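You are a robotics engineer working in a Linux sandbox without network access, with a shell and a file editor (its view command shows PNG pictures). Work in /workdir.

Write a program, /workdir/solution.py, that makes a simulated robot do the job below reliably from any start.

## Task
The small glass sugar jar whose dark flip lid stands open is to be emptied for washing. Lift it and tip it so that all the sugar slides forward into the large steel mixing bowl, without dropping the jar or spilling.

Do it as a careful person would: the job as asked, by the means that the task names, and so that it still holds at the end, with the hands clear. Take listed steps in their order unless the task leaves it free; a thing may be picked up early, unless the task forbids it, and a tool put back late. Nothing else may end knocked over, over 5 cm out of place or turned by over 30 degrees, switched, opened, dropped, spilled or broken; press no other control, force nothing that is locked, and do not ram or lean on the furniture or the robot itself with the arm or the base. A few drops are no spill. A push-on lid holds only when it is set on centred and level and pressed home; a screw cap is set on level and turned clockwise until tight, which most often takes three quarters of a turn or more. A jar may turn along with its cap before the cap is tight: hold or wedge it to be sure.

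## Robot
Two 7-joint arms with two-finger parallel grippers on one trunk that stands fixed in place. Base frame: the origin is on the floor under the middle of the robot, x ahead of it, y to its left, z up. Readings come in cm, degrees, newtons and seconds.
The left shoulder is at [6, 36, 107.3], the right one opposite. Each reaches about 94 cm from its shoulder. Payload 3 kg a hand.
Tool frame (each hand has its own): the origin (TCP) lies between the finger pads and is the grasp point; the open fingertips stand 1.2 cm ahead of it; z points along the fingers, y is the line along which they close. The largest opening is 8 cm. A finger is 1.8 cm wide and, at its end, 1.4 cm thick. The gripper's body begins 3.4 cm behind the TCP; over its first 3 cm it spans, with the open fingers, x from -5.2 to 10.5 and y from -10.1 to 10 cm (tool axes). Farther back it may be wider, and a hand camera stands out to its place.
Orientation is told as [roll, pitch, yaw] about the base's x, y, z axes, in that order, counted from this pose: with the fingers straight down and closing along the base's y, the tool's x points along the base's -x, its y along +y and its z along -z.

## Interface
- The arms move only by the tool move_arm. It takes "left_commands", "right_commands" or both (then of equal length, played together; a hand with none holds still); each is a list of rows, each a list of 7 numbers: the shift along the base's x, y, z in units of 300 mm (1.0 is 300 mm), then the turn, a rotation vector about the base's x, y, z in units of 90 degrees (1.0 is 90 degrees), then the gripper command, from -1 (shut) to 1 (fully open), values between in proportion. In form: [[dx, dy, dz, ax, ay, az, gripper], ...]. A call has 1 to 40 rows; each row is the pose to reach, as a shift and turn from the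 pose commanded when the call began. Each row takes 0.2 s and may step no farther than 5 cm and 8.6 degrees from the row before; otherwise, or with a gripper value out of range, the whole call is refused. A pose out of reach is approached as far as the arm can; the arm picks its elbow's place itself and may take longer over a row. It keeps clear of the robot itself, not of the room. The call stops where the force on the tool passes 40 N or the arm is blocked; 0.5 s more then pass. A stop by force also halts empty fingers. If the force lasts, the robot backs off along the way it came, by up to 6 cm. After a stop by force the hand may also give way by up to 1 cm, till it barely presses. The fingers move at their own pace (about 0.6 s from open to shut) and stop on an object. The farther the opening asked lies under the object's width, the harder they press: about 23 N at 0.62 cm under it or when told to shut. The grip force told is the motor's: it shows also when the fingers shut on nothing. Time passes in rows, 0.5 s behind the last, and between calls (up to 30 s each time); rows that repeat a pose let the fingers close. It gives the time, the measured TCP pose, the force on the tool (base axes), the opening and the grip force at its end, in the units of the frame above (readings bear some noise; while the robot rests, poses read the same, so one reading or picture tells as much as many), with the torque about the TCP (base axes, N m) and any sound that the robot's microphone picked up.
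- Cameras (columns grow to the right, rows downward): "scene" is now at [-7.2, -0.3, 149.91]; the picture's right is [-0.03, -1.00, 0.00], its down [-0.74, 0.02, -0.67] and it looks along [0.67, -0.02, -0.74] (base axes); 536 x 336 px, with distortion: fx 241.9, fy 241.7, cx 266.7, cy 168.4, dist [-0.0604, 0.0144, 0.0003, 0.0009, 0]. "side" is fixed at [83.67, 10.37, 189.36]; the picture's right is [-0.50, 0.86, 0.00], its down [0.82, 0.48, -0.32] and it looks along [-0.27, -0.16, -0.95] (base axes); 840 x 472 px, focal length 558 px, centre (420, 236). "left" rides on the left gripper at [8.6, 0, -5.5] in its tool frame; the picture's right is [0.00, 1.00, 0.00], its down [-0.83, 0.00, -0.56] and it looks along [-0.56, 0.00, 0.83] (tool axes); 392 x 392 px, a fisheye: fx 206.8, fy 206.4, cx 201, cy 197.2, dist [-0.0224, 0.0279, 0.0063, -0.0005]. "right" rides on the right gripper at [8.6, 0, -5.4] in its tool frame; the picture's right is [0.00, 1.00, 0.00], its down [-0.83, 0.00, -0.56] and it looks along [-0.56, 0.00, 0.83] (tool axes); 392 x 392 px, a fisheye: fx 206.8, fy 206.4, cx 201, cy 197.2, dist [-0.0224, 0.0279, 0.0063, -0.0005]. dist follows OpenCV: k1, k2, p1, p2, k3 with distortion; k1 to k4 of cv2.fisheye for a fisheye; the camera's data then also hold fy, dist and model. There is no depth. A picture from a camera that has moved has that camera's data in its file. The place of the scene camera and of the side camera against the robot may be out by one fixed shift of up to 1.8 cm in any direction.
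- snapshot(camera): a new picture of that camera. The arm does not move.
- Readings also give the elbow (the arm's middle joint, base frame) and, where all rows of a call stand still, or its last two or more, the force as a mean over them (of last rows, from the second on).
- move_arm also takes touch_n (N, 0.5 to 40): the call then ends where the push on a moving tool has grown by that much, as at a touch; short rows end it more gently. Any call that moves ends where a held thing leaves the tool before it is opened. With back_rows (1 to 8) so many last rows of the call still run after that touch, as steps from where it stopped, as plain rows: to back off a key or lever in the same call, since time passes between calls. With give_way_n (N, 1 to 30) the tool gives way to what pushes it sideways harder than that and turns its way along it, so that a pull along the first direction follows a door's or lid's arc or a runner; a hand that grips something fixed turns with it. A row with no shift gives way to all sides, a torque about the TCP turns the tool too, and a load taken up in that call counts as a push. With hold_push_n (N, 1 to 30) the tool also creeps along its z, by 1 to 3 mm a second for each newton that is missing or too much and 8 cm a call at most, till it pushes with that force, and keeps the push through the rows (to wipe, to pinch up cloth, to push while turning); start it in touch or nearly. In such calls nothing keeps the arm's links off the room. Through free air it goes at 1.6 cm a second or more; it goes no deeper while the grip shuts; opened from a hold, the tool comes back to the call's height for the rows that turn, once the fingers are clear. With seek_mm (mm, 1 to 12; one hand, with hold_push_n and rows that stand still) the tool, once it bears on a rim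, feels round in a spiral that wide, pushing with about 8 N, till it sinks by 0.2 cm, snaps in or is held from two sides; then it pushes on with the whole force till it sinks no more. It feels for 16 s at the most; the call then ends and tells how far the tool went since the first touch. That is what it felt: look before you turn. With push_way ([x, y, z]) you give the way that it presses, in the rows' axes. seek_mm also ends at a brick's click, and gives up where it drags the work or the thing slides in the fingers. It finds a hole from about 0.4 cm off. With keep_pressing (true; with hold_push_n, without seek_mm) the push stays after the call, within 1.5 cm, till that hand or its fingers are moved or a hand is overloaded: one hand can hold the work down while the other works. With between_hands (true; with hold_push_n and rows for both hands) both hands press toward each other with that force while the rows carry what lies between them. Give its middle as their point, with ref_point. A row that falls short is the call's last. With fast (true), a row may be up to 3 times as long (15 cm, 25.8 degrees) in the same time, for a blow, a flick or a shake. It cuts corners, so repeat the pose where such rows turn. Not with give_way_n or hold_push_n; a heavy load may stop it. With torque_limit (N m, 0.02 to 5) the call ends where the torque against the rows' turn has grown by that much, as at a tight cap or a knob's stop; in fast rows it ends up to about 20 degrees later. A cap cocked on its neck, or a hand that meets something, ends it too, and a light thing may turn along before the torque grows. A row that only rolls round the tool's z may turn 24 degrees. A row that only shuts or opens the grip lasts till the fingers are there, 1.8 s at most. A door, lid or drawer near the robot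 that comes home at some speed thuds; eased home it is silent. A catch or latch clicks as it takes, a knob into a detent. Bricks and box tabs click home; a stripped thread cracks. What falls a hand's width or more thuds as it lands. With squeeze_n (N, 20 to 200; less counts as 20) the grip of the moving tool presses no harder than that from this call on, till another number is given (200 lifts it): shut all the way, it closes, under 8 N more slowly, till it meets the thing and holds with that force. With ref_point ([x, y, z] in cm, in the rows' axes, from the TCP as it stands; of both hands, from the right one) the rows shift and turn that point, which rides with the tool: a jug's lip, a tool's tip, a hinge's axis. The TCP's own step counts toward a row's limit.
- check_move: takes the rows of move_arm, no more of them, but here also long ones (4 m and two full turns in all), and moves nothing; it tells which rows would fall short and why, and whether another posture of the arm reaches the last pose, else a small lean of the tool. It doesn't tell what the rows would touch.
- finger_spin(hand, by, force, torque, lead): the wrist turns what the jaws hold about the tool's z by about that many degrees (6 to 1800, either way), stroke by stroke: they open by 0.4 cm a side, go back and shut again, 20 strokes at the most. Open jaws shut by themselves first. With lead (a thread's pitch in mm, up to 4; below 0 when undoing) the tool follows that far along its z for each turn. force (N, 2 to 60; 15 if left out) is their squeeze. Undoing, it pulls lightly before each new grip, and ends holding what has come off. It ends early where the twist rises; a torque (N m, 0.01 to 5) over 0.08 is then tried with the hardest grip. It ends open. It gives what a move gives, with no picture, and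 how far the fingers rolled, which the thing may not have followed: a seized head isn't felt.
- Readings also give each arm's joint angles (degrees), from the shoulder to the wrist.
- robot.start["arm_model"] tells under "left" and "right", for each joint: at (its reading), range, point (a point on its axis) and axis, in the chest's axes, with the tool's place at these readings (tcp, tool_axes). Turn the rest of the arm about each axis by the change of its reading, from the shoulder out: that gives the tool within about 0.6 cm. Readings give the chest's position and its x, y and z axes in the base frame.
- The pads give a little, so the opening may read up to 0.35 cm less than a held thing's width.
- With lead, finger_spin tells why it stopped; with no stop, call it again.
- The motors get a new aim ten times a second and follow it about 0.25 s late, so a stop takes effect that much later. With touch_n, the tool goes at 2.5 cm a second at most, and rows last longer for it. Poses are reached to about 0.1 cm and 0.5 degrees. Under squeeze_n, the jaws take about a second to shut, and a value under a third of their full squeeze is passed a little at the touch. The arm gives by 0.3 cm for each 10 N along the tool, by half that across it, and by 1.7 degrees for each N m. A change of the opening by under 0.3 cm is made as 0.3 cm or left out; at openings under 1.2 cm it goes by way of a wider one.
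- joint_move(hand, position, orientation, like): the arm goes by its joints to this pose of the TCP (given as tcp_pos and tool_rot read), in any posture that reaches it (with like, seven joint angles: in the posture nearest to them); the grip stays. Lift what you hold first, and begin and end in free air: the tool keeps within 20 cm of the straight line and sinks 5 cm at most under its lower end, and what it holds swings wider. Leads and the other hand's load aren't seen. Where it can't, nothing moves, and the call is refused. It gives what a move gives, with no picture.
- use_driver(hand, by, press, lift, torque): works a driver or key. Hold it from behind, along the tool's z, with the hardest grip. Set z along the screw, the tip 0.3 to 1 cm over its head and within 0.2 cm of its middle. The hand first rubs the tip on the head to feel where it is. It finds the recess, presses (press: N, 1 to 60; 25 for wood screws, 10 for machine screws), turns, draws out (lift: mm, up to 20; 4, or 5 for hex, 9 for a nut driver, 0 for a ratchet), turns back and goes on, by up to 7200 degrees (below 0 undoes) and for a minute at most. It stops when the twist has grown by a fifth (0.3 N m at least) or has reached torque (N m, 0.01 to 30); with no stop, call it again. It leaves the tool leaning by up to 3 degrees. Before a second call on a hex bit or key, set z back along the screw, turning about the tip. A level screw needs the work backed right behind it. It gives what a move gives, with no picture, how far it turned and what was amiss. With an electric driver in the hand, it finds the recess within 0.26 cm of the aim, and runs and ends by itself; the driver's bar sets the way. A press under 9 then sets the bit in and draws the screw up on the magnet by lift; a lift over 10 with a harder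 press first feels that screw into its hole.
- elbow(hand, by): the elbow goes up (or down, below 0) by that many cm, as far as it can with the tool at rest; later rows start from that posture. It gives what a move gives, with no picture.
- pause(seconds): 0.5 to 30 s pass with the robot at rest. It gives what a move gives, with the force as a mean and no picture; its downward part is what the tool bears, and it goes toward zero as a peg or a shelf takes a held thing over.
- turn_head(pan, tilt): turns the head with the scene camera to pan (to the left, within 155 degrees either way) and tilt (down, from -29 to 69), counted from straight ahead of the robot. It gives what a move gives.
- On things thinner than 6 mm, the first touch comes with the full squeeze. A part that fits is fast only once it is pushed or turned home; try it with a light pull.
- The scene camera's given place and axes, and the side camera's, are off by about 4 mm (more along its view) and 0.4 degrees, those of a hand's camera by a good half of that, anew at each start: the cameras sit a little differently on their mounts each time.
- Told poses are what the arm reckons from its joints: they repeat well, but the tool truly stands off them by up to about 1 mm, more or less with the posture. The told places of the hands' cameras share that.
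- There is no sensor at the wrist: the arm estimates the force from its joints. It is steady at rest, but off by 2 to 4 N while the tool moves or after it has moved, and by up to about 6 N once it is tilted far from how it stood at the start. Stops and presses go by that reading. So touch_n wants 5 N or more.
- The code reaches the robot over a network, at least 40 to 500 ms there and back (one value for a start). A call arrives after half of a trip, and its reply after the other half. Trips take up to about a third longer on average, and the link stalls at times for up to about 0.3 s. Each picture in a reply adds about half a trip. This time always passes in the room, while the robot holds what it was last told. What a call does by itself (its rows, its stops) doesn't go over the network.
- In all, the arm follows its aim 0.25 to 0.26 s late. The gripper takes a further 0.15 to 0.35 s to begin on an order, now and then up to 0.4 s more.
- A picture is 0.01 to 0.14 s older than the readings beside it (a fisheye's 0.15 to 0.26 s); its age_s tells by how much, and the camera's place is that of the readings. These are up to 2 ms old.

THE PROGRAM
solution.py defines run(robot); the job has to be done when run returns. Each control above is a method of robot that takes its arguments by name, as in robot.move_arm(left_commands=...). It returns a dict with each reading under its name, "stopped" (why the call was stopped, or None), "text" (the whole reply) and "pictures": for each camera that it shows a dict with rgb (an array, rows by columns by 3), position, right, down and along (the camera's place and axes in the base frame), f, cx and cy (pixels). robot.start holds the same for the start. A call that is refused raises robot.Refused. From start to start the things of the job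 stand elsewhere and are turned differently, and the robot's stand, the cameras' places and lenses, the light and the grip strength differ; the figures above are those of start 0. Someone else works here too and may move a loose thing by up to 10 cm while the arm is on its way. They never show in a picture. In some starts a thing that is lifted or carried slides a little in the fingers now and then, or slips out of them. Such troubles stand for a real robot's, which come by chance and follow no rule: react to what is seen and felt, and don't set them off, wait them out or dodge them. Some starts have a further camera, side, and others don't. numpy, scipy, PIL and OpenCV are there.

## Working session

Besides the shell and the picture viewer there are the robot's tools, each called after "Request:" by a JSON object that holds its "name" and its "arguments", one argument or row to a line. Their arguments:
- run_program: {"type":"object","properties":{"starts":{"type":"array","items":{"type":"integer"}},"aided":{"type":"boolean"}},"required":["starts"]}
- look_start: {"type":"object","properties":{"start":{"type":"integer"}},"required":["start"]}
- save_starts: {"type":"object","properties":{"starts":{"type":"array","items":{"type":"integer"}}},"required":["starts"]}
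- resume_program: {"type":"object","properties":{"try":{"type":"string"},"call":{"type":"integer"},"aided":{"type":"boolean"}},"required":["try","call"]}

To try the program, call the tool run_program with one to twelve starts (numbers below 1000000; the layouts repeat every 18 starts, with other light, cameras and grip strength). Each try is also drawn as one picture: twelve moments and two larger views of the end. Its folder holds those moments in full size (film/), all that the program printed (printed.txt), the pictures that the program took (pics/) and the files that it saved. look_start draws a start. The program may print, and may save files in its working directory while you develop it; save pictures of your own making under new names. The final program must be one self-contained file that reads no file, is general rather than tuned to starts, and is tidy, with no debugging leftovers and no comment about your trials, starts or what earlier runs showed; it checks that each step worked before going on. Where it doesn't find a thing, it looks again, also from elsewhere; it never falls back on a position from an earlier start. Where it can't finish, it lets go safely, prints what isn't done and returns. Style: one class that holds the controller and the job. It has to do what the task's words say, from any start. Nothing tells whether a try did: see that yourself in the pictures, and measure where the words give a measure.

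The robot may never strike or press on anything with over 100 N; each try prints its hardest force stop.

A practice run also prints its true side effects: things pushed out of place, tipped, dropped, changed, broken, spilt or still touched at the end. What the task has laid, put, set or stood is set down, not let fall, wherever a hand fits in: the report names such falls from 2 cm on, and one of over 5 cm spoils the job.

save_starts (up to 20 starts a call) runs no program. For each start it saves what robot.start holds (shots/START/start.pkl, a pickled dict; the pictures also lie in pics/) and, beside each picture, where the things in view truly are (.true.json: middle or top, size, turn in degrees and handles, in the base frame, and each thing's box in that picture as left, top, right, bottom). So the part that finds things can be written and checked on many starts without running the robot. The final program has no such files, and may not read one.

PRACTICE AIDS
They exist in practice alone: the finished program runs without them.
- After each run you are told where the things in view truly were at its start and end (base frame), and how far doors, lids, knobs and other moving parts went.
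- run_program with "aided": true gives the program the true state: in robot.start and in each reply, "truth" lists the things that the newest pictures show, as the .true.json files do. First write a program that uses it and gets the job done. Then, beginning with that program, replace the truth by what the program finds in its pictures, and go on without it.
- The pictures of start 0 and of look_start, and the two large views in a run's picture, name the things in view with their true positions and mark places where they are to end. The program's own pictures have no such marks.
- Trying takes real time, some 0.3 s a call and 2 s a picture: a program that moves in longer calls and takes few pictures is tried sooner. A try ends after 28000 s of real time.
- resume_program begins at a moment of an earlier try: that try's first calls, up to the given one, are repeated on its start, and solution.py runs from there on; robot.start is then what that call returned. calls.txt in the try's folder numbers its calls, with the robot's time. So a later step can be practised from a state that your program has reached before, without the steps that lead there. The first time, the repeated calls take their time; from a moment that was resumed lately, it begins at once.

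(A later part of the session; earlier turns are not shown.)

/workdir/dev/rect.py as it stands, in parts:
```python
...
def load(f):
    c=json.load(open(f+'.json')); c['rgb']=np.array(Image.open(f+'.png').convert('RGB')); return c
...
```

```bash
cd /workdir/dev; cat p3_mot.py p5_find.py
```

```text
    # ------------------------------------------------------------------ motion

    def call(self, control, **arguments):
        reply = getattr(self.robot, control)(**arguments)
        if "right_tcp_pos" in reply:
            self.reading = reply
        return reply

    def measured(self, hand):
        tilt = Rotation.from_euler("xyz", self.reading[hand + "_tool_rot"], degrees=True)
        return np.array(self.reading[hand + "_tcp_pos"]), tilt.as_matrix() @ TOOL_DOWN

    def opening(self, hand):
        return self.reading[hand + "_opening"]

    def joints(self, hand):
        return np.array(self.reading[hand + "_joint angles"])

    def look(self, name):
        picture = self.call("snapshot", camera=name)["pictures"][name]
        return self.prepare(picture, self.opening(name) if name in self.arms else None)

    def read_arm(self, hand):
        """The arm's joints as lines in the base frame, at their start readings."""
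        start = self.robot.start
        model = {key: np.array(value) for key, value in start["arm_model"][hand].items()}
        origin, chest = np.array(start["chest position"]), np.array(start["chest axes"])
        axis = model["axis"] @ chest
        return {"at": model["at"], "range": model["range"], "point": model["point"] @ chest + origin,
                "axis": axis / np.linalg.norm(axis, axis=1, keepdims=True),
                "tcp": model["tcp"] @ chest + origin,
                "axes": Rotation.from_matrix((model["tool_axes"] @ chest).T).as_matrix()}

    def forward(self, hand, joints):
        """The tool's pose at these joint angles, and each joint's point and axis."""
        arm, axes, shift, lines = self.arms[hand], np.eye(3), np.zeros(3), []
        for point, axis, angle in zip(arm["point"], arm["axis"], joints - arm["at"]):
            lines.append((axes @ point + shift, axes @ axis))
            step = self.turn(axis * angle)
            shift, axes = shift + axes @ (point - step @ point), axes @ step
        return (axes @ arm["tcp"] + shift, axes @ arm["axes"]), np.array(lines)

    def solve(self, hand, poses, joints):
        """Joint angles for each pose in turn, well inside their ranges, or None."""
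        low, high = (self.arms[hand]["range"] + (JOINT_MARGIN, -JOINT_MARGIN)).T
        low[3] = LEAST_ELBOW_BEND
        joints, postures = np.array(joints, float), []
        for position, axes in poses:
            for _ in range(60):
                tool, lines = self.forward(hand, joints)
                error = np.r_[position - tool[0], 20 * cv2.Rodrigues(axes @ tool[1].T)[0].ravel()]
                miss = np.linalg.norm(error)
                if miss < 0.1:
                    break
                error *= min(1, 10 / miss)
                jacobian = np.vstack([np.cross(lines[:, 1], tool[0] - lines[:, 0]).T, 20 * lines[:, 1].T])
                for _ in range(3):
                    step = np.degrees(jacobian.T @ np.linalg.solve(jacobian @ jacobian.T + 4 * np.eye(6), error))
                    held = (joints + step < low) & (step < 0) | (joints + step > high) & (step > 0)
                    if not held.any():
                        break
                    jacobian[:, held] = 0
                joints = np.clip(joints + step, low, high)
            else:
                return None
            postures.append(joints)
        return postures

    def outward(self, hand, point):
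        """The compass angle of a point as seen from the shoulder."""
        return self.bearing(point[:3] - self.arms[hand]["point"][0])

    def posture(self, hand, point, template):
        """A rough posture from a template, swung round toward a point."""
        swing = self.outward(hand, point) * self.arms[hand]["axis"][0][2]
        return np.array(template, float) + np.eye(7)[0] * swing

    def rows(self, hand, poses):
        position, axes = self.aim[hand]
        rows, last = [], np.zeros(3)
        for target, target_axes in poses:
            turn = self.twist(target_axes, axes)
            other_way = turn * (1 - 360 / max(np.linalg.norm(turn), 1e-6))
            last = min(turn, other_way, key=lambda v: np.linalg.norm(v - last))
            rows.append([*((target - position) / 30).tolist(), *(last / 90).tolist(),
                         self.gap[hand] / 4 - 1])
        return {hand + "_commands": rows}

    def in_reach(self, hand, poses):
        return "fall short" not in self.call("check_move", **self.rows(hand, poses))["text"]

    def arrived(self, hand, pose):
        """Takes note of where a move ended and tells whether that is where it should."""
        position, axes = self.measured(hand)
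        good = (not self.reading["stopped"] and np.linalg.norm(position - pose[0]) < 0.7
                and np.linalg.norm(self.twist(axes, pose[1])) < 3)
        self.aim[hand] = pose if good else (position, axes)
        return good

    def move(self, hand, *poses, step=2.5, angle=5.0, rest=0, **options):
        """Goes through the poses in rows of at most step cm and angle degrees."""
        path = [self.aim[hand]]
        for target, target_axes in poses:
            position, axes = path[-1]
            turn = self.twist(target_axes, axes)
            count = int(np.ceil(max(np.linalg.norm(target - position) / step,
                                    np.linalg.norm(turn) / angle, 1) - 1e-6))
            path += [(position + (target - position) * share, self.turn(turn * share) @ axes)
                     for share in np.arange(1, count + 1) / count]
        path = path[1:] + path[-1:] * rest
        for first in range(0, len(path), 40):
            part = path[first:first + 40]
            self.call("move_arm", **self.rows(hand, part), **options)
            if not self.arrived(hand, part[-1]):
                return False
        return True

    def shifted(self, hand, shift):
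        return self.aim[hand][0] + shift, self.aim[hand][1]

    def set_gap(self, hand, gap):
        self.gap[hand] = gap
        self.move(hand, self.aim[hand], rest=3)

    def above(self, hand, pose):
        """The pose raised over everything on the counter, and drawn in a little."""
        climb = max(0.0, self.counter + TRAVEL_HEIGHT - pose[0][2])
        return pose[0] + climb * (UP - 0.4 * self.way(self.outward(hand, pose[0]))), pose[1]

    def down_posture(self, hand, pose, template):
        """A posture with the fingers down and the wrist rolled to suit the pose."""
        joints = self.posture(hand, pose[0], template)
        off_line = self.wrap(self.bearing(np.cross(pose[1][:, 1], UP)) - self.outward(hand, pose[0]))
        roll = -off_line * self.arms[hand]["axis"][0][2]
        joints[6] = roll if roll < self.arms[hand]["range"][6][1] else roll - 360
        return joints

    def travel(self, hand, pose, posture, exact=False):
        """Brings the empty hand up, through free air and down to a pose, in a posture like this."""
        high = self.above(hand, pose)
        postures = self.solve(hand, [pose, high], posture if exact else self.down_posture(hand, pose, posture))
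        if not postures:
            return False
        if self.aim[hand][0][2] < self.counter + TRAVEL_HEIGHT - 1:
            self.move(hand, self.above(hand, self.aim[hand]), step=3.5)
        orientation = Rotation.from_matrix(high[1] @ TOOL_DOWN).as_euler("xyz", degrees=True)
        try:
            self.call("joint_move", hand=hand, position=high[0].tolist(),
                      orientation=orientation.tolist(), like=postures[1].tolist())
        except self.robot.Refused:
            return False
        return self.arrived(hand, high) and self.move(hand, pose)

    # ----------------------------------------------------------------- finding

    @staticmethod
    def around(point, reach):
        return point[0] - reach, point[0] + reach, point[1] - reach, point[1] + reach

    def view_from(self, hand, target, heading, choices):
        """Brings the hand's camera to the first view of target that the arm reaches.

        Each choice is (pitch of the tool, elevation of the camera, distance).
        """
        for pitch, elevation, distance in choices:
            axes = self.axes(heading, pitch)
            pose = target - distance * self.axes(heading, elevation)[:, 2] - axes @ CAMERA_IN_TOOL, axes
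            if self.travel(hand, pose, HAND_DOWN):
                break
        return self.look(hand)

    def overviews(self):
        """Fresh sets of pictures of the counter, each from other places."""
        for x, y, pan in ((72, 20, 0), (80, 42, -25), (66, 8, 25)):
            cameras = []
            for hand, side in (("right", -1), ("left", 1)):
                target = np.array([x, side * y, self.counter])
                cameras.append(self.view_from(hand, target + side * 8 * self.way(90), 0.0,
                                              ((80, 58, 56), (70, 52, 56))))
            self.call("turn_head", pan=pan, tilt=42)
            yield cameras + [self.look("scene")]

    def best_jar(self, cameras, area):
        fits = [self.fit_jar(cameras[:1], place) for place in self.jar_candidates(cameras, area)]
        return max(fits, key=lambda fit: fit[1])

    def survey(self, first=()):
        """Finds the bowl and the jar anywhere on the counter."""
        for cameras in itertools.chain(first, self.overviews()):
            self.bowl, score = self.fit_bowl(cameras, SEARCH_AREA, free_height=True)
            if max(self.rim_score(camera, self.bowl) for camera in cameras) < BOWL_SEEN:
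                continue
            if self.jar is None:
                self.counter = self.bowl[2] - BOWL_HEIGHT
            place = self.jar_candidates(cameras, SEARCH_AREA, count=1)[0]
            place, score = max((self.fit_jar([camera], place) for camera in cameras),
                               key=lambda fit: fit[1])
            if score >= JAR_SEEN:
                self.jar, self.wide_views = place, cameras[:2]
                return
        raise self.Trouble("the jar and the bowl were not both found standing on the counter")

    def watch_bowl(self, close=False):
        """Puts the free hand's camera beside the bowl, or close over it, and finds the bowl."""
        side = 1 if self.watcher == "left" else -1
        if close:
            heading, choices = self.outward(self.watcher, self.bowl), ((85, 62, 34), (72, 56, 34), (60, 50, 36))
        else:
            heading, choices = -70 * side, ((72, 36, 58), (65, 32, 56), (60, 32, 50))
        camera = self.view_from(self.watcher, self.bowl, heading, choices)
        self.find_bowl(camera)
        return camera

    def find_bowl(self, camera=None):
        """Finds the bowl again and tells how far it has moved."""
        for name in (self.watcher, "scene", self.hand):
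            place, score = self.fit_bowl([camera or self.look(name)], self.around(self.bowl, 14))
            if score >= BOWL_SEEN:
                moved = np.linalg.norm((place - self.bowl)[:2])
                self.bowl = place
                return moved
            camera = None
        raise self.Trouble("the bowl is no longer to be seen")

    def inspect_jar(self):
        """Looks at the jar from close by and finds its place and its turn."""
        for _ in range(3):
            target = self.jar[:3] + 8 * UP
            camera = self.view_from(self.hand, target, self.outward(self.hand, target),
                                    ((85, 60, 28), (75, 55, 28), (65, 48, 29), (55, 42, 30), (45, 35, 36)))
            place, score = self.best_jar([camera], self.around(target, 13))
            if score < JAR_SEEN:
                self.survey()
                self.watch_bowl()
                continue
            self.jar, self.jar_views = place, [camera]
            if np.linalg.norm((place - self.jar[0:4])[:2]) < 5 and np.linalg.norm(place[:2] - target[:2]) < 5:
                self.jar, _ = self.fit_jar([camera], place, free_height=True)
                self.counter = self.jar[2]
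                return
        raise self.Trouble("the jar was not found standing on the counter")

    def jar_stays(self, refine=True):
        """Looks once more and tells whether the jar stands where it was last seen."""
        camera = self.look(self.hand)
        place, score = self.fit_jar([camera], self.jar)
        if (score < JAR_SEEN or np.linalg.norm((place - self.jar)[:2]) > 1.5
                or abs(self.wrap(place[3] - self.jar[3])) > 15):
            return False
        if refine:
            self.jar_views.append(camera)
            self.jar, _ = self.fit_jar(self.jar_views[::-1], place, free_height=True)
            self.counter = self.jar[2]
        return True

    def room_on_counter(self):
        """Points of the counter, each with its distance from the front edge and from things."""
        cell = 0.5
        plane = self.grid((SEARCH_AREA[0] - 8, SEARCH_AREA[1], *self.around(self.jar, 45)[2:]),
                          self.counter, cell)
        from_jar = np.linalg.norm((plane - self.jar[:3])[..., :2], axis=2)
        bare = from_jar < 9
        for camera in self.wide_views + self.jar_views[:1]:
            colour = cv2.GaussianBlur(self.sample(camera, "rgb", plane).astype(np.float32), (0, 0), 1.8)
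            colour, seen = np.log(colour + 12), self.sample(camera, "clear", plane) > 0
            near = seen & (from_jar > 7) & (from_jar < 16)
            if near.sum() > 200:
                change = colour - np.median(colour[near], axis=0)
                bare |= seen & (abs(change.mean(2)) < 0.33) & (np.ptp(change, axis=2) < 0.13)
        bare = cv2.morphologyEx(bare.astype(np.uint8), cv2.MORPH_OPEN, np.ones((5, 5)))
        bare = cv2.morphologyEx(bare, cv2.MORPH_CLOSE, np.ones((5, 5)))
        parts = cv2.connectedComponents(bare)[1]
        bare = parts == parts.flat[from_jar.argmin()]
        edge = np.median(plane[bare.argmax(0), 0, 0][bare.any(0)])
        from_edge = plane[..., 0] - edge
        open_space = bare | (from_edge < 3)
        open_space &= np.linalg.norm((plane - self.bowl)[..., :2], axis=2) > BOWL_RADIUS
        from_things = cv2.distanceTransform(open_space.astype(np.uint8), cv2.DIST_L2, 5) * cell
        return plane, from_edge, from_things
```

```bash
cd /workdir/dev; cat p6_plan.py p7_job.py debug.py build.sh
```

```text
    # ---------------------------------------------------------------- planning

    def clear_of_bowl(self, poses):
        for position, axes in poses:
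            points = self.hand_points @ axes.T + position - self.bowl
            if np.any((np.hypot(points[:, 0], points[:, 1]) < BOWL_RADIUS + 2) & (points[:, 2] < 2)):
                return False
        return True

    def handle_path(self, place, skew):
        """Poses that lead to the handle from behind: high, near, level with it, on it."""
        position, axes = self.jar_pose(place)
        grip, back = position + axes @ HANDLE_POINT, self.way(place[3] + skew)
        tool = self.axes(place[3] + skew + 180, HANDLE_PITCH, camera_up=True)
        return [(grip + away * back + up * UP, tool) for away, up in ((9, 27), (7, 5), (3, 0), (0, 0))]

    def plan_handle_grip(self, place, skews=(0, 10, -10, 20, -20)):
        """(skew, posture) for taking the handle with the wrist in front of the jar, or None."""
        for skew in skews:
            path = self.handle_path(place, skew)
            if abs(self.wrap(place[3] + skew)) < 100 or not self.clear_of_bowl(path):
                continue
            lifted = path[-1][0] + (BOWL_HEIGHT + 3) * UP, path[-1][1]
            for template in HAND_LEVEL:
                postures = self.solve(self.hand, path + [lifted], self.posture(self.hand, place, template))
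                if postures and all(abs(q[4]) > 50 and q[5] > 15 for q in postures):
                    return skew, postures[0]
        return None

    def pinch_path(self, place, side):
        """Poses that lead to one side of the collar, leaning away from the lid."""
        tool = self.axes(place[3], PINCH_PITCH)
        grip = place[:3] + PINCH_RADIUS * self.way(place[3] + 90 * side) + PINCH_HEIGHT * UP
        return [(grip - away * tool[:, 2] + up * UP, tool) for away, up in ((11, 4), (4, 0), (0, 0))]

    def turn_path(self, side, spot, angle):
        """Poses that slide the pinched jar, just off the counter, to the spot and turn it there."""
        places = [self.jar] + [np.r_[spot, self.jar[3] + part]
                               for part in np.linspace(0, angle, int(abs(angle) / 10) + 2)]
        return [self.pinch_path(place + (0, 0, 0.8, 0), side)[-1] for place in places]

    def plan_turn(self):
        """(side, spot, angle, posture) that leaves the handle within reach, or None."""
        plane, from_edge, from_things = (a[::4, ::4] for a in self.room_on_counter())
        cost = (np.linalg.norm(plane - self.jar[:3], axis=2) + 6 * np.maximum(0, 16 - from_things)
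                + 6 * np.maximum(0, 10 - from_edge))
        usable = (from_edge >= 8) & (from_things >= 13.5)
        spots = plane[usable][np.argsort(cost[usable])]
        starts = {}
        for side in (-1, 1):
            path = self.pinch_path(self.jar, side)
            postures = self.solve(self.hand, path, self.down_posture(self.hand, path[0], HAND_DOWN))
            if postures and self.clear_of_bowl(path):
                starts[side] = postures
        for spot, off_line, sense in itertools.product(spots[:60], (45, -45, 60, -60, 30, -30), (1, -1)):
            goal = np.r_[spot, self.wrap(self.outward(self.hand, spot) + 180 + off_line)]
            angle = sense * ((sense * (goal[3] - self.jar[3])) % 360)
            if abs(angle) > 200:
                continue
            for side, postures in starts.items():
                path = self.turn_path(side, spot, angle) + self.pinch_path(goal, side)[1::-1]
                if (self.clear_of_bowl(path) and self.solve(self.hand, path[1::2] + path[-1:], postures[-1])
                        and self.plan_handle_grip(goal, skews=(0,))):
                    return side, spot, angle, postures[0]
        return None

    def tool_for(self, jar):
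        """The tool's pose that puts the held jar at this pose."""
        axes = jar[1] @ self.held[1].T
        return jar[0] - axes @ self.held[0], axes

    def pour_pose(self, tilt, slant, short):
        """The tool's pose with the jar tipped over its lip, which lies short of the bowl's middle.

        The jar turns about the line from the shoulder to the bowl. The lip lies
        slant degrees round from the front of the jar, which lengthens the reach.
        """
        side = np.sign(slant)
        outward = self.outward(self.hand, self.bowl)
        toward = outward + 90 * side
        axes = self.turn(self.way(toward + 90) * tilt) @ self.turn(UP * (toward - slant + 180))
        lip = self.bowl - short * self.way(outward) - 1.5 * self.way(toward)
        foot = lip - axes @ (MOUTH_RADIUS * self.way(180 + slant) + MOUTH_HEIGHT * UP)
        position, tool = self.tool_for((foot, axes))
        lowest = min((self.jar_points @ axes[2]).min() + foot[2],
                     (self.hand_points @ tool[2]).min() + position[2])
        return position + (self.bowl[2] + 2.2 - lowest) * UP, tool

    def plan_pour(self):
        """(slant, short) of the most forward pour that the arm reaches with some reserve."""
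        side = np.sign(self.joints(self.hand)[4]) * self.arms[self.hand]["axis"][0][2]
        for slant, short in ((15, 3), (25, 3), (35, 3), (45, 3), (45, 5), (55, 5), (70, 5), (70, 7)):
            path = [self.pour_pose(tilt, side * slant, short - 1.5)
                    for tilt in np.linspace(0, FULL_TILT, 15)]
            if self.in_reach(self.hand, path):
                return side * slant, short
        return None

    # --------------------------------------------------------------------- job

    def gripping(self, width):
        return width[0] < self.opening(self.hand) < width[1]

    def lower_to_counter(self, pose):
        """Brings the held jar down to where it should stand and feels for the counter."""
        self.move(self.hand, (pose[0] + 1.5 * UP, pose[1]), step=2.0, angle=4.0) if self.aim[self.hand][0][2] > pose[0][2] + 1.5 else None
        self.move(self.hand, (pose[0] - 1.0 * UP, pose[1]), step=0.3, touch_n=6)

    def let_go(self, gap, away):
        """Opens the fingers and draws them straight back off the jar."""
        self.set_gap(self.hand, gap)
        self.held = None
        position, axes = self.aim[self.hand]
        self.move(self.hand, (position - away * axes[:, 2], axes), step=1.5)

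    def turn_jar(self):
        """Pinches the collar and turns the jar till its handle can be taken."""
        plan = self.plan_turn()
        if plan is None:
            raise self.Trouble("neither the handle nor the collar of the jar can be reached")
        side, spot, angle, posture = plan
        self.gap[self.hand] = 3.0
        if not (self.travel(self.hand, self.pinch_path(self.jar, side)[0], posture, exact=True)
                and self.jar_stays()):
            return
        _, near, pinch = self.pinch_path(self.jar, side)
        if not (self.move(self.hand, near) and self.jar_stays(refine=False)
                and self.move(self.hand, pinch, step=0.6, touch_n=8)):
            self.let_go(3.0, 7)
            return
        self.set_gap(self.hand, 0.0)
        if self.gripping(PINCH_WIDTH):
            lift, shift, *turn = self.turn_path(side, np.r_[spot[:2], self.counter], angle)
            if (self.move(self.hand, lift, step=0.4) and self.move(self.hand, shift, step=1.5)):
                self.move(self.hand, *turn, angle=5.0)
            position, axes = self.aim[self.hand]
            if self.gripping(PINCH_WIDTH):
                self.lower_to_counter((np.r_[position[:2], pinch[0][2]], axes))
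            yaw = self.bearing(axes[:, 2])
            self.jar = np.r_[position[:2] - PINCH_RADIUS * self.way(yaw + 90 * side)[:2], self.counter, yaw]
        self.let_go(3.0, 7)

    def take_handle(self, skew, posture):
        """Takes the jar by its handle and tells whether it is in the fingers."""
        hand = self.hand
        self.gap[hand] = 8.0
        if not (self.travel(hand, self.handle_path(self.jar, skew)[0], posture, exact=True)
                and self.jar_stays(refine=False)):
            return False
        self.gap[hand] = 4.5
        if not (self.move(hand, self.handle_path(self.jar, skew)[1]) and self.jar_stays()):
            return False
        _, _, entry, grip = self.handle_path(self.jar, skew)
        if (self.move(hand, entry, step=1.5) and self.move(hand, grip, step=0.5, touch_n=10)
                and self.jar_stays(refine=False)):
            self.set_gap(hand, 0.0)
            if self.gripping(HANDLE_WIDTH):
                tool = self.axes(180, HANDLE_PITCH, camera_up=True)
                self.held = -tool.T @ HANDLE_POINT, tool.T
                return True
        self.let_go(4.5, 6)
        return False

    def still_held(self):
        self.look(self.hand)
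        return self.gripping(HANDLE_WIDTH)

    def pour(self):
        """Lifts the held jar, empties it over the bowl and puts it back."""
        hand, home = self.hand, self.aim[self.hand]
        over_home = home[0] + (BOWL_HEIGHT + 2.5) * UP, home[1]
        self.still_held()
        if self.move(hand, self.shifted(hand, 2 * UP), step=0.5) and self.still_held():
            if self.move(hand, over_home, step=1.5) and self.still_held():
                self.tip_over_bowl()
        if self.gripping(HANDLE_WIDTH):
            if self.aim[hand][0][2] > home[0][2] + 8:
                self.move(hand, over_home, step=2.0, angle=4.0)
                self.still_held()
            self.lower_to_counter(home)
        self.let_go(4.5, 6)

    def tip_over_bowl(self):
        hand = self.hand
        for _ in range(4):
            self.find_bowl()
            plan = self.plan_pour()
            if plan is None:
                raise self.Trouble("the bowl is out of reach")
            if not (self.move(hand, self.pour_pose(0, *plan), step=1.8, angle=4.0) and self.still_held()):
                return
            if self.find_bowl() < 2:
                break
        tilts = np.arange(0, FULL_TILT + 1, 5)
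        poses = [self.pour_pose(tilt, *plan) for tilt in tilts]
        self.move(hand, *poses[1:11]); self.still_held()
        self.find_bowl()
        self.move(hand, *poses[11:], angle=2.5)
        self.call("pause", seconds=2.0); self.still_held(); self.look(self.watcher)
        self.emptied = True
        self.move(hand, *poses[-2::-1])

    def work(self):
        start = self.robot.start["pictures"]
        cameras = [self.prepare(start[hand], self.opening(hand)) for hand in ("right", "left")]
        self.survey([cameras + [self.prepare(start["scene"])]])
        if self.jar[1] > self.bowl[1]:
            self.hand, self.watcher = "left", "right"
        self.watch_bowl(close=True)
        self.watch_bowl()
        for _ in range(8):
            self.inspect_jar()
            if self.emptied:
                self.watch_bowl(close=True)
                return
            self.find_bowl()
            plan = self.plan_handle_grip(self.jar)
            if plan is None:
                self.turn_jar()
            elif self.take_handle(*plan):
                self.pour()
        raise self.Trouble("the jar could not be emptied")

    def run(self):
        try:
            self.work()
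            print("Done: the sugar is in the bowl and the empty jar stands on the counter.")
        except (self.Trouble, self.robot.Refused) as reason:
            print("Not done:", reason)


def run(robot):
    SugarJob(robot).run()


import pickle, time, traceback, inspect
class Dbg(SugarJob):
    def __init__(self, robot):
        self.f=open('log.txt','w'); self.truth={}; self.shots=[]; self.n=0
        np.set_printoptions(precision=1,suppress=True,linewidth=200)
        super().__init__(robot); self.note(robot.start)
    def log(self,*a): print(*a,file=self.f,flush=True)
    def note(self,r):
        self.now={t['name']:t for t in r.get('truth',[])}; self.truth.update(self.now)
    def tjar(self):
        t=self.truth.get('glass sugar jar')
        if t and 'yaw' in t: return np.r_[np.array(t['centre'])-1.65*self.way(t['yaw'])-4.5*UP,t['yaw']],t.get('tilt')
        return None,None
    def who(self): return '<'.join(f.function for f in inspect.stack(0)[2:7] if f.function not in('call','look','move','<lambda>','<genexpr>','run','work','wrapper','<module>'))[:44]
    def call(self,control,**k):
        self.n+=1
        try: r=super().call(control,**k)
        except self.robot.Refused as e:
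            self.log(self.n,'REFUSED',control,e); raise
        self.note(r) if r.get('pictures') else None
        if control in('move_arm','joint_move','pause'):
            h=k.get('hand') or ('left' if 'left_commands' in k else 'right' if 'right_commands' in k else self.hand)
            snd=[l for l in r['text'].split('\n') if 'sound' in l or 'far as' in l or 'hear' in l]
            self.log(self.n,r['t'],control[:5],h[0],self.who(),np.array(r[h+'_tcp_pos']),'F',r[h+'_wrist_force'],'o',r[h+'_opening'],r[h+'_finger_force'],'q',np.round(r[h+'_joint angles']).astype(int),'STOP '+r['stopped'][:110] if r['stopped'] else '',*snd)
        elif control=='check_move': self.log(self.n,'check',r['text'][:120])
        return r
    def look(self,name):
        c=super().look(name); T,tilt=self.tjar()
        self.shots.append(dict(n=self.n,name=name,who=self.who(),cam={k:v for k,v in c.items() if k not in('grey','clear')},truth=dict(self.truth),seen=list(self.now),opening=self.opening(name) if name in self.arms else None,jar=self.jar,bowl=self.bowl,held=self.held,aim=dict(self.aim),tool=self.measured(self.hand),emptied=self.emptied,counter=self.counter))
        t=self.now.get('glass sugar jar')
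        if t and self.held is not None:
            p,R=self.measured(self.hand); A=R@self.held[1]; c0=p+R@self.held[0]+A@[1.65,0,4.5]
            self.log('   held: true centre off (jar axes)',(np.array(t['centre'])-c0)@A,'tilt true',t.get('tilt'),'model %.0f'%np.degrees(np.arccos(np.clip(A[2,2],-1,1))),'lid',self.now.get('sugar jar lid',{}).get('now'))
        return c
    def fit_jar(self,cams,place,free_height=False):
        p,s=super().fit_jar(cams,place,free_height); T,tilt=self.tjar()
        e=None
        if T is not None: e=p-T; e[3]=self.wrap(e[3]); e[:3]=e[:3]@self.turn(UP*T[3])
        self.log('   fit_jar',self.who(),len(cams),p,'%.2f'%s,'err(r,s,z,yaw)',e); return p,s
    def fit_bowl(self,*a,**k):
        p,s=super().fit_bowl(*a,**k); t=self.truth.get('steel mixing bowl')
        self.log('   fit_bowl',p,'%.2f'%s,'err',None if not t else p-t['centre']-6.2*UP); return p,s
    def plan_turn(self):
        t=time.process_time(); r=super().plan_turn(); self.log('   plan_turn',r,'%.1fs'%(time.process_time()-t)); return r
    def plan_pour(self):
        r=super().plan_pour(); self.log('   plan_pour',r); return r
def run(robot):
    J=Dbg(robot)
    try: J.run()
    except Exception: J.log(traceback.format_exc()); raise
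    finally: pickle.dump(J.shots,open('shots.pkl','wb'))
#!/bin/bash
cd /workdir/dev
cat p0_head.py p4_init.py p1_geo.py p2_vis.py p3_mot.py p5_find.py p6_plan.py p7_job.py > clean.py
if [ "$1" = clean ]; then cp clean.py ../solution.py; else cat clean.py debug.py > ../solution.py; fi
python3 -m py_compile ../solution.py; rm -rf ../__pycache__
```

```bash
cd /workdir; cat runs/006_start4/log.txt | cut -c1-250 | head -90
```

```text
   fit_bowl [78.8 13.9 92.1] 0.41 err [-0.1 -0.3 -0.3]
   fit_jar survey 1 [  93.2  -34.8   79.7 -116. ] 0.66 err(r,s,z,yaw) [ 0.   1.2 -0.3 -2. ]
   fit_jar survey 1 [  92.8  -35.7   79.7 -116. ] 0.72 err(r,s,z,yaw) [ 1.   1.2 -0.3 -2. ]
   fit_jar survey 1 [  94.6  -33.1   79.7 -121. ] 0.64 err(r,s,z,yaw) [-2.1  1.8 -0.3 -7. ]
1 6.1 joint l travel<view_from<watch_bowl [ 72.3  15.9 117.5] F [1.6, 1.1, 1.4] o 7.99 0.1 q [16 22  0 74  0 79  0] 
2 6.9 move_ l travel<view_from<watch_bowl [ 72.2  15.9 117.5] F [1.5, 1.1, 1.3] o 7.99 0.0 q [16 22  0 74  0 78  0] 
   fit_bowl [78.8 13.9 92.1] 0.63 err [-0.1 -0.3 -0.3]
4 9.9 joint l travel<view_from<watch_bowl [ 66.2  48.8 123.7] F [1.3, 0.9, 1.2] o 7.99 0.2 q [-14  10  -4  84  19  86 -90] 
5 10.7 move_ l travel<view_from<watch_bowl [ 66.2  48.8 123.7] F [1.4, 0.9, 1.0] o 7.99 0.0 q [-14  10  -4  84  19  86 -89] 
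   fit_bowl [78.3 14.1 92.1] 0.45 err [-0.6 -0.1 -0.3]
7 13.4 joint r travel<view_from<inspect_jar [ 84.9 -35.7 111.7] F [-1.3, 1.5, -0.8] o 7.99 0.1 q [-1 38  2 61 -2 66  1] 
8 14.4 move_ r travel<view_from<inspect_jar [ 86.4 -35.7 107.7] F [-0.3, 0.4, 0.3] o 7.99 0.1 q [-1 42  2 60 -2 63  1] 
   fit_jar best_jar<inspect_jar 1 [  92.9  -34.4   79.7 -115. ] 0.65 err(r,s,z,yaw) [-0.2  0.7 -0.3 -1. ]
   fit_jar best_jar<inspect_jar 1 [ 93.  -34.3  79.7 -58. ] 0.53 err(r,s,z,yaw) [-0.3  0.8 -0.3 56. ]
   fit_jar best_jar<inspect_jar 1 [ 93.  -34.4  79.7   5. ] 0.51 err(r,s,z,yaw) [ -0.3   0.8  -0.3 119. ]
   fit_jar inspect_jar 1 [  92.8  -34.4   80.  -113. ] 0.66 err(r,s,z,yaw) [-0.2  0.6  0.   1. ]
   fit_bowl [78.1 14.5 92.4] 0.47 err [-0.8  0.3  0. ]
11 16.6 move_ r travel<take_handle [ 84.7 -35.7 112.1] F [-0.6, 1.0, -1.0] o 7.99 0.0 q [-1 37  2 62 -2 66  1] 
12 19.6 joint r travel<take_handle [ 85.3 -48.2 112.6] F [-2.4, 0.0, 0.5] o 7.99 0.1 q [ -8  43 -22  68  93  82  73] 
13 20.4 move_ r travel<take_handle [ 85.3 -48.1 112.6] F [-2.4, -0.3, 0.9] o 7.99 0.0 q [ -8  43 -22  68  92  82  73] 
   fit_jar jar_stays<take_handle 1 [  91.9  -34.1   80.  -113. ] 0.64 err(r,s,z,yaw) [-0.1 -0.3  0.   1. ]
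15 22.9 move_ r take_handle [ 86.3 -46.5  90.7] F [-4.1, -0.4, -0.3] o 4.5 0.2 q [-10  61 -17  65  98  78  58] 
   fit_jar jar_stays<take_handle 1 [  92.3  -34.2   80.  -115. ] 0.61 err(r,s,z,yaw) [-0.2  0.1  0.  -1. ]
   fit_jar jar_stays<take_handle 2 [  92.7  -34.4   80.  -118. ] 0.57 err(r,s,z,yaw) [-0.1  0.5 -0.  -4. ]
17 24.8 move_ r take_handle [ 87.7 -42.7  85.5] F [-3.5, -0.8, 2.1] o 4.5 0.0 q [ -7  64 -13  66 103  69  54] 
18 26.6 move_ r take_handle [ 89.5 -40.3  85.6] F [-6.0, 0.0, 1.8] o 4.5 0.1 q [ -5  67 -13  61 103  66  56] 
   fit_jar jar_stays<take_handle 1 [  92.3  -34.1   80.  -115. ] 0.49 err(r,s,z,yaw) [-0.2 -0.  -0.  -1. ]
20 28.5 move_ r set_gap<take_handle [ 89.5 -40.4  85.6] F [-5.6, -0.4, -0.1] o 1.12 31.9 q [ -6  67 -12  61 103  66  56] 
   held: true centre off (jar axes) [ 0.6 -2.2  0. ] tilt true 0 model 0 lid 85.0
22 30.1 move_ r pour [ 89.5 -40.3  87.5] F [-5.3, -1.7, -3.8] o 0.0 24.4 q [ -4  65 -15  63 104  67  57] 
   held: true centre off (jar axes) [ 0.7 -1.1 -0.7] tilt true 9 model 0 lid 84.7
24 32.2 move_ r set_gap<let_go<pour [ 89.5 -40.4  87.5] F [-4.8, -3.8, 0.8] o 4.45 0.0 q [ -4  65 -15  63 104  67  57] 
25 33.6 move_ r let_go<pour [ 86.  -44.8  89. ] F [-3.7, -0.4, -3.9] o 4.45 0.1 q [ -7  58 -15  73 102  71  54] 
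26 35.8 move_ r travel<view_from<inspect_jar [ 76.9 -43.9 111.7] F [-4.6, -0.2, -4.3] o 4.45 0.1 q [ -2  22 -20 100  92  71  62] 
27 38.7 joint r travel<view_from<inspect_jar [ 84.7 -34.6 111.8] F [-2.0, 1.9, -5.1] o 4.45 0.0 q [ 1 37  0 62  0 66  0] 
28 39.7 move_ r travel<view_from<inspect_jar [ 86.3 -34.5 107.8] F [-0.9, 0.7, -2.1] o 4.45 0.0 q [ 1 42  0 60  0 63  0] 
   fit_jar best_jar<inspect_jar 1 [  96.4  -28.4   80.  -150. ] 0.16 err(r,s,z,yaw) [  11.7    7.1  -18.7 -157. ]
   fit_jar best_jar<inspect_jar 1 [ 106.6  -27.9   80.  -161. ] 0.15 err(r,s,z,yaw) [  22.     6.4  -18.7 -168. ]
   fit_jar best_jar<inspect_jar 1 [101.3 -23.2  80.  -93. ] 0.13 err(r,s,z,yaw) [  17.3   11.7  -18.7 -100. ]
30 41.6 move_ r travel<view_from<overviews<survey [ 84.7 -34.6 111.8] F [1.9, 3.4, -4.0] o 4.45 0.0 q [ 1 37  0 62  0 66  0] 
31 44.1 joint r travel<view_from<overviews<survey<inspect_ja [ 51.7 -28.  123.5] F [-0.5, 1.9, -3.2] o 4.45 0.1 q [ 10 -23   1 121  -2  72  11] 
32 44.9 move_ r travel<view_from<overviews<survey [ 51.7 -28.  123.6] F [-0.6, 2.3, -3.8] o 4.45 0.0 q [ 10 -23   1 121  -2  72  11] 
34 48.1 joint l travel<view_from<overviews<survey<inspect_ja [ 51.7  28.  123.6] F [1.4, 1.7, 0.4] o 7.99 0.0 q [ 10 -23   1 121  -2  72  11] 
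35 48.9 move_ l travel<view_from<overviews<survey [ 51.7  28.  123.6] F [1.6, 1.6, 0.5] o 7.99 0.0 q [ 10 -23   1 121  -2  73  11] 
   fit_bowl [78.9 13.9 92. ] 0.43 err [ 0.  -0.3 -0.4]
   fit_jar survey<inspect_jar 1 [100.3  54.3  80.   57. ] 0.21 err(r,s,z,yaw) [ 55.4  80.9 -34.3  53. ]
   fit_jar survey<inspect_jar 1 [101.1  56.4  80.   70. ] 0.35 err(r,s,z,yaw) [ 56.4  83.  -34.3  66. ]
   fit_jar survey<inspect_jar 1 [101.8  56.6  80.   94. ] 0.39 err(r,s,z,yaw) [ 57.   83.1 -34.3  90. ]
39 56.0 joint r travel<view_from<overviews<survey<inspect_ja [ 59.8 -50.1 123.5] F [-2.4, 3.7, -2.1] o 4.45 0.0 q [-14  -7  -1 105   3  73 -16] 
40 56.8 move_ r travel<view_from<overviews<survey [ 59.7 -50.  123.5] F [-1.0, 1.7, -3.9] o 4.45 0.0 q [-14  -7  -1 105   3  72 -16] 
42 58.4 joint l travel<view_from<overviews<survey<inspect_ja [ 59.7  50.1 123.6] F [2.4, 1.2, -0.8] o 7.99 0.1 q [-15  -7  -1 105   3  73 -16] 
43 59.2 move_ l travel<view_from<overviews<survey [ 59.8  50.  123.7] F [2.5, 0.7, -0.1] o 7.99 0.0 q [-14  -7  -1 105   2  73 -16] 
   fit_bowl [78.6 13.9 92.2] 0.26 err [-0.3 -0.3 -0.2]
   fit_jar survey<inspect_jar 1 [100.9  -0.3  80.  176. ] 0.13 err(r,s,z,yaw) [ 48.3  46.7 -34.3 169. ]
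   fit_jar survey<inspect_jar 1 [ 99.5  -2.1  80.  156. ] 0.16 err(r,s,z,yaw) [ 46.6  45.1 -34.3 149. ]
   fit_jar survey<inspect_jar 1 [ 99.8  -4.4  80.  167. ] 0.19 err(r,s,z,yaw) [ 46.7  42.8 -34.3 160. ]
47 66.3 joint r travel<view_from<overviews<survey<inspect_ja [ 45.7 -15.9 123.6] F [-0.7, 0.7, -5.2] o 4.45 0.1 q [ 29 -26   0 124  -5  74  30] 
48 67.1 move_ r travel<view_from<overviews<survey [ 45.7 -16.  123.6] F [-0.6, 1.3, -4.9] o 4.45 0.1 q [ 29 -26   0 124  -5  74  30] 
50 69.2 joint l travel<view_from<overviews<survey<inspect_ja [ 45.6  15.9 123.6] F [1.5, 0.2, -0.6] o 7.99 0.0 q [ 29 -26   0 123  -5  74  30] 
51 70.0 move_ l travel<view_from<overviews<survey [ 45.7  16.  123.6] F [1.3, 0.2, -0.6] o 7.99 0.0 q [ 29 -26   0 123  -5  74  30] 
   fit_bowl [78.7 13.8 92.2] 0.39 err [-0.2 -0.4 -0.2]
   fit_jar survey<inspect_jar 1 [101.2  50.9  80.   90. ] 0.32 err(r,s,z,yaw) [ 63.4  63.  -34.3  84. ]
   fit_jar survey<inspect_jar 1 [101.2  54.   80.   88. ] 0.34 err(r,s,z,yaw) [ 63.7  66.1 -34.3  82. ]
   fit_jar survey<inspect_jar 1 [101.2  56.7  80.   86. ] 0.43 err(r,s,z,yaw) [ 63.9  68.8 -34.3  80. ]
55 79.8 joint l travel<view_from<watch_bowl<inspect_jar [ 66.   48.6 123.9] F [1.0, 0.4, -0.8] o 7.99 0.1 q [-13   9  -5  84  19  87 -89] 
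56 80.5 move_ l travel<view_from<watch_bowl<inspect_jar [ 66.   48.6 123.8] F [0.9, 0.6, -0.6] o 7.99 0.1 q [-13   9  -5  84  19  87 -89] 
   fit_bowl [78.3 14.3 92.4] 0.44 err [-0.6  0.1 -0. ]
   fit_jar best_jar<inspect_jar 1 [ 110.4   69.7   80.  -126. ] 0.23 err(r,s,z,yaw) [  74.6   80.8  -34.3 -132. ]
   fit_jar best_jar<inspect_jar 1 [105.6  46.6  80.  -37. ] 0.31 err(r,s,z,yaw) [ 67.4  58.3 -34.3 -43. ]
   fit_jar best_jar<inspect_jar 1 [106.3  46.2  80.  -88. ] 0.24 err(r,s,z,yaw) [ 68.1  57.8 -34.3 -94. ]
59 82.5 joint r travel<view_from<overviews<survey<inspect_ja [ 51.7 -28.1 123.5] F [0.6, 1.8, -2.5] o 4.45 0.1 q [ 10 -23   0 121  -2  72  11] 
60 83.3 move_ r travel<view_from<overviews<survey [ 51.7 -28.  123.5] F [1.8, 1.6, -2.7] o 4.45 0.1 q [ 10 -23   0 121  -2  72  11] 
62 86.6 joint l travel<view_from<overviews<survey<inspect_ja [ 51.7  28.  123.7] F [0.0, 1.0, -0.6] o 7.99 0.0 q [ 10 -23   0 121  -2  72  11] 
63 87.4 move_ l travel<view_from<overviews<survey [ 51.7  28.  123.7] F [0.2, 1.1, -0.6] o 7.99 0.2 q [ 10 -23   0 121  -2  72  11] 
   fit_bowl [78.9 13.9 92. ] 0.43 err [ 0.  -0.3 -0.4]
   fit_jar survey<inspect_jar 1 [85.9 40.4 80.  68. ] 0.30 err(r,s,z,yaw) [ 44.8  65.2 -34.3  60. ]
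   fit_jar survey<inspect_jar 1 [84.9 41.7 80.  44. ] 0.23 err(r,s,z,yaw) [ 43.9  66.7 -34.3  36. ]
   fit_jar survey<inspect_jar 1 [83.2 41.6 80.  38. ] 0.24 err(r,s,z,yaw) [ 42.2  66.8 -34.3  30. ]
67 94.7 joint r travel<view_from<overviews<survey<inspect_ja [ 59.8 -50.1 123.5] F [-1.1, 2.1, -3.0] o 4.43 0.1 q [-15  -7  -1 105   3  72 -16] 
68 95.5 move_ r travel<view_from<overviews<survey [ 59.8 -50.  123.5] F [-0.1, 0.5, -3.0] o 4.45 0.0 q [-15  -7  -1 105   3  73 -16] 
70 97.8 joint l travel<view_from<overviews<survey<inspect_ja [ 59.7  49.9 123.6] F [1.6, 1.6, 1.0] o 7.99 0.1 q [-14  -7  -1 105   3  72 -16] 
71 99.4 move_ l travel<view_from<overviews<survey [ 59.7  50.  123.7] F [1.8, 1.7, 1.0] o 7.99 0.0 q [-14  -7  -1 105   3  72 -16] 
   fit_bowl [78.8 14.  92.2] 0.26 err [-0.1 -0.2 -0.2]
   fit_jar survey<inspect_jar 1 [101.5  -0.9  80.  162. ] 0.17 err(r,s,z,yaw) [ 51.1  43.3 -34.3 152. ]
   fit_jar survey<inspect_jar 1 [ 99.2  -1.6  80.  164. ] 0.17 err(r,s,z,yaw) [ 48.6  43.1 -34.3 154. ]
   fit_jar survey<inspect_jar 1 [ 99.3  -3.9  80.  156. ] 0.20 err(r,s,z,yaw) [ 48.3  40.9 -34.3 146. ]
75 106.4 joint r travel<view_from<overviews<survey<inspect_ja [ 45.7 -15.9 123.5] F [-0.2, -0.4, -3.5] o 4.45 0.1 q [ 29 -26   0 124  -5  74  30] 
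76 107.2 move_ r travel<view_from<overviews<survey [ 45.8 -16.  123.5] F [0.7, -0.4, -4.3] o 4.45 0.1 q [ 29 -26   0 124  -5  74  30] 
78 109.4 joint l travel<view_from<overviews<survey<inspect_ja [ 45.7  16.  123.7] F [2.1, 0.9, -0.1] o 7.99 0.0 q [ 29 -26   0 123  -5  74  30] 
79 110.2 move_ l travel<view_from<overviews<survey [ 45.7  16.1 123.7] F [2.1, 0.8, 0.0] o 7.99 0.1 q [ 29 -26   0 123  -5  74  30] 
```

View /workdir/runs/006_start4/film.png

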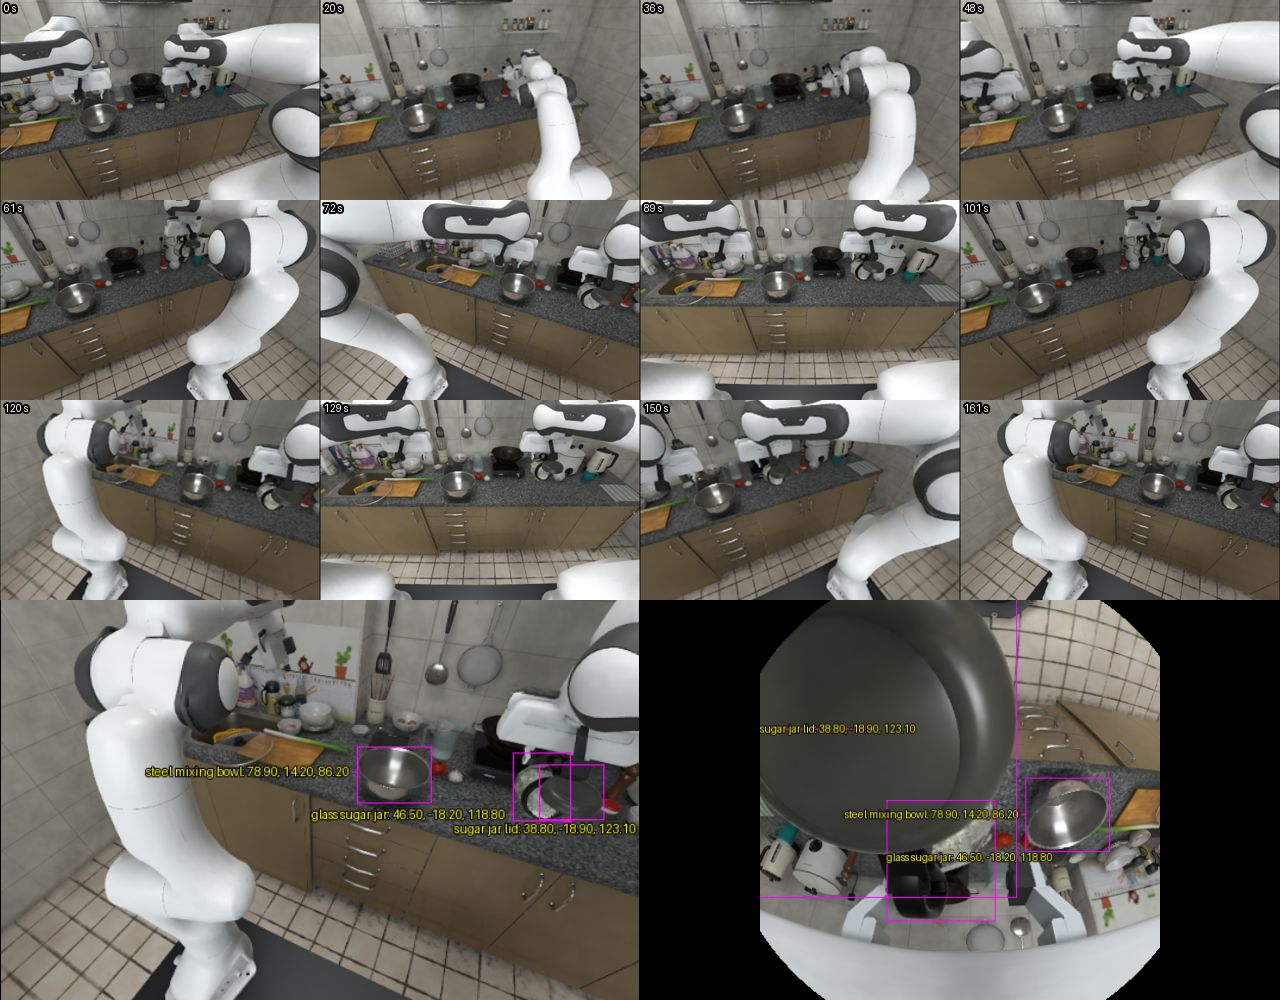

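```bash
cd /workdir; ls runs/006_start4/pics | head -40; cat dev/mont.py; grep -n "truth\|moved\|slip" runs/006_start4/calls.txt | head; sed -n 15,26p runs/006_start4/calls.txt | cut -c1-400
```

```text
000_left.json
000_left.png
000_right.json
000_right.png
000_scene.json
000_scene.png
000_side.json
000_side.png
004_left.json
004_left.png
007_left.json
007_left.png
011_right.json
011_right.png
012_left.json
012_left.png
017_right.json
017_right.png
019_right.json
019_right.png
023_right.json
023_right.png
025_right.json
025_right.png
028_right.json
028_right.png
035_right.json
035_right.png
040_right.json
040_right.png
044_left.json
044_left.png
046_scene.json
046_scene.png
050_right.json
050_right.png
053_left.json
053_left.png
055_scene.json
055_scene.png
import sys
from PIL import Image
def mont(fs,out,cols=4,size=392,crop=None):
    ims=[Image.open(f).convert('RGB') for f in fs]
    if crop: ims=[i.crop(crop) for i in ims]
    w=size; h=int(size*ims[0].height/ims[0].width)
    W=Image.new('RGB',(cols*w,((len(ims)+cols-1)//cols)*h))
    for i,im in enumerate(ims): W.paste(im.resize((w,h),Image.BICUBIC),((i%cols)*w,(i//cols)*h))
    W.save(out)
if __name__=='__main__':
    crop=eval(sys.argv[4])
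    mont(sys.argv[5:],sys.argv[1],int(sys.argv[2]),int(sys.argv[3]),crop)
15 22.9 s move_arm
16 23.0 s snapshot
17 24.8 s move_arm
18 26.6 s move_arm
19 26.7 s snapshot
20 28.5 s move_arm
21 28.6 s snapshot
22 30.1 s move_arm
23 30.2 s snapshot
24 32.2 s move_arm
25 33.6 s move_arm
26 35.8 s move_arm
```

```bash
cd /workdir; P=runs/006_start4/pics; python3 dev/mont.py /tmp/m.png 3 500 None $P/011_right.png $P/017_right.png $P/019_right.png $P/023_right.png $P/025_right.png $P/028_right.png; python3 - <<'E'
import pickle
S=pickle.load(open('runs/006_start4/shots.pkl','rb'))
for s in S[:10]:
    print(s['n'],s['name'],s['who'],s['truth'].get('glass sugar jar'))
E
```

```text
3 left view_from<watch_bowl {'name': 'glass sugar jar', 'centre': [91.5, -35.8, 84.5], 'size': [12.1, 8.8, 9.0], 'yaw': -114.0, 'tilt': 0, 'foot_top_z': [80.0, 89.0]}
6 left view_from<watch_bowl {'name': 'glass sugar jar', 'centre': [91.5, -35.8, 84.5], 'size': [12.1, 8.8, 9.0], 'yaw': -114.0, 'tilt': 0, 'foot_top_z': [80.0, 89.0]}
9 right view_from<inspect_jar {'name': 'glass sugar jar', 'centre': [91.5, -35.8, 84.5], 'size': [12.1, 8.8, 9.0], 'yaw': -114.0, 'tilt': 0, 'foot_top_z': [80.0, 89.0]}
10 left find_bowl {'name': 'glass sugar jar', 'centre': [91.5, -35.8, 84.5], 'size': [12.1, 8.8, 9.0], 'yaw': -114.0, 'tilt': 0, 'foot_top_z': [80.0, 89.0]}
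14 right jar_stays<take_handle {'name': 'glass sugar jar', 'centre': [91.5, -35.8, 84.5], 'size': [12.1, 8.8, 9.0], 'yaw': -114.0, 'tilt': 0, 'foot_top_z': [80.0, 89.0]}
16 right jar_stays<take_handle {'name': 'glass sugar jar', 'centre': [91.5, -35.8, 84.5], 'size': [12.1, 8.8, 9.0], 'yaw': -114.0, 'tilt': 0, 'foot_top_z': [80.0, 89.0]}
19 right jar_stays<take_handle {'name': 'glass sugar jar', 'centre': [91.5, -35.8, 84.5], 'size': [12.1, 8.8, 9.0], 'yaw': -114.0, 'tilt': 0, 'foot_top_z': [80.0, 89.0]}
21 right still_held<pour {'name': 'glass sugar jar', 'centre': [90.5, -35.5, 84.5], 'size': [12.1, 8.8, 9.0], 'yaw': -106.0, 'tilt': 0, 'foot_top_z': [80.0, 89.1]}
23 right still_held<pour {'name': 'glass sugar jar', 'centre': [91.3, -36.2, 85.7], 'size': [12.1, 8.8, 9.0], 'yaw': -118.0, 'tilt': 9, 'foot_top_z': [80.1, 91.4]}
29 right view_from<inspect_jar {'name': 'glass sugar jar', 'centre': [87.2, -36.7, 103.2], 'size': [12.1, 8.8, 9.0], 'yaw': 7.0, 'tilt': 82, 'foot_top_z': [96.5, 109.9]}
```

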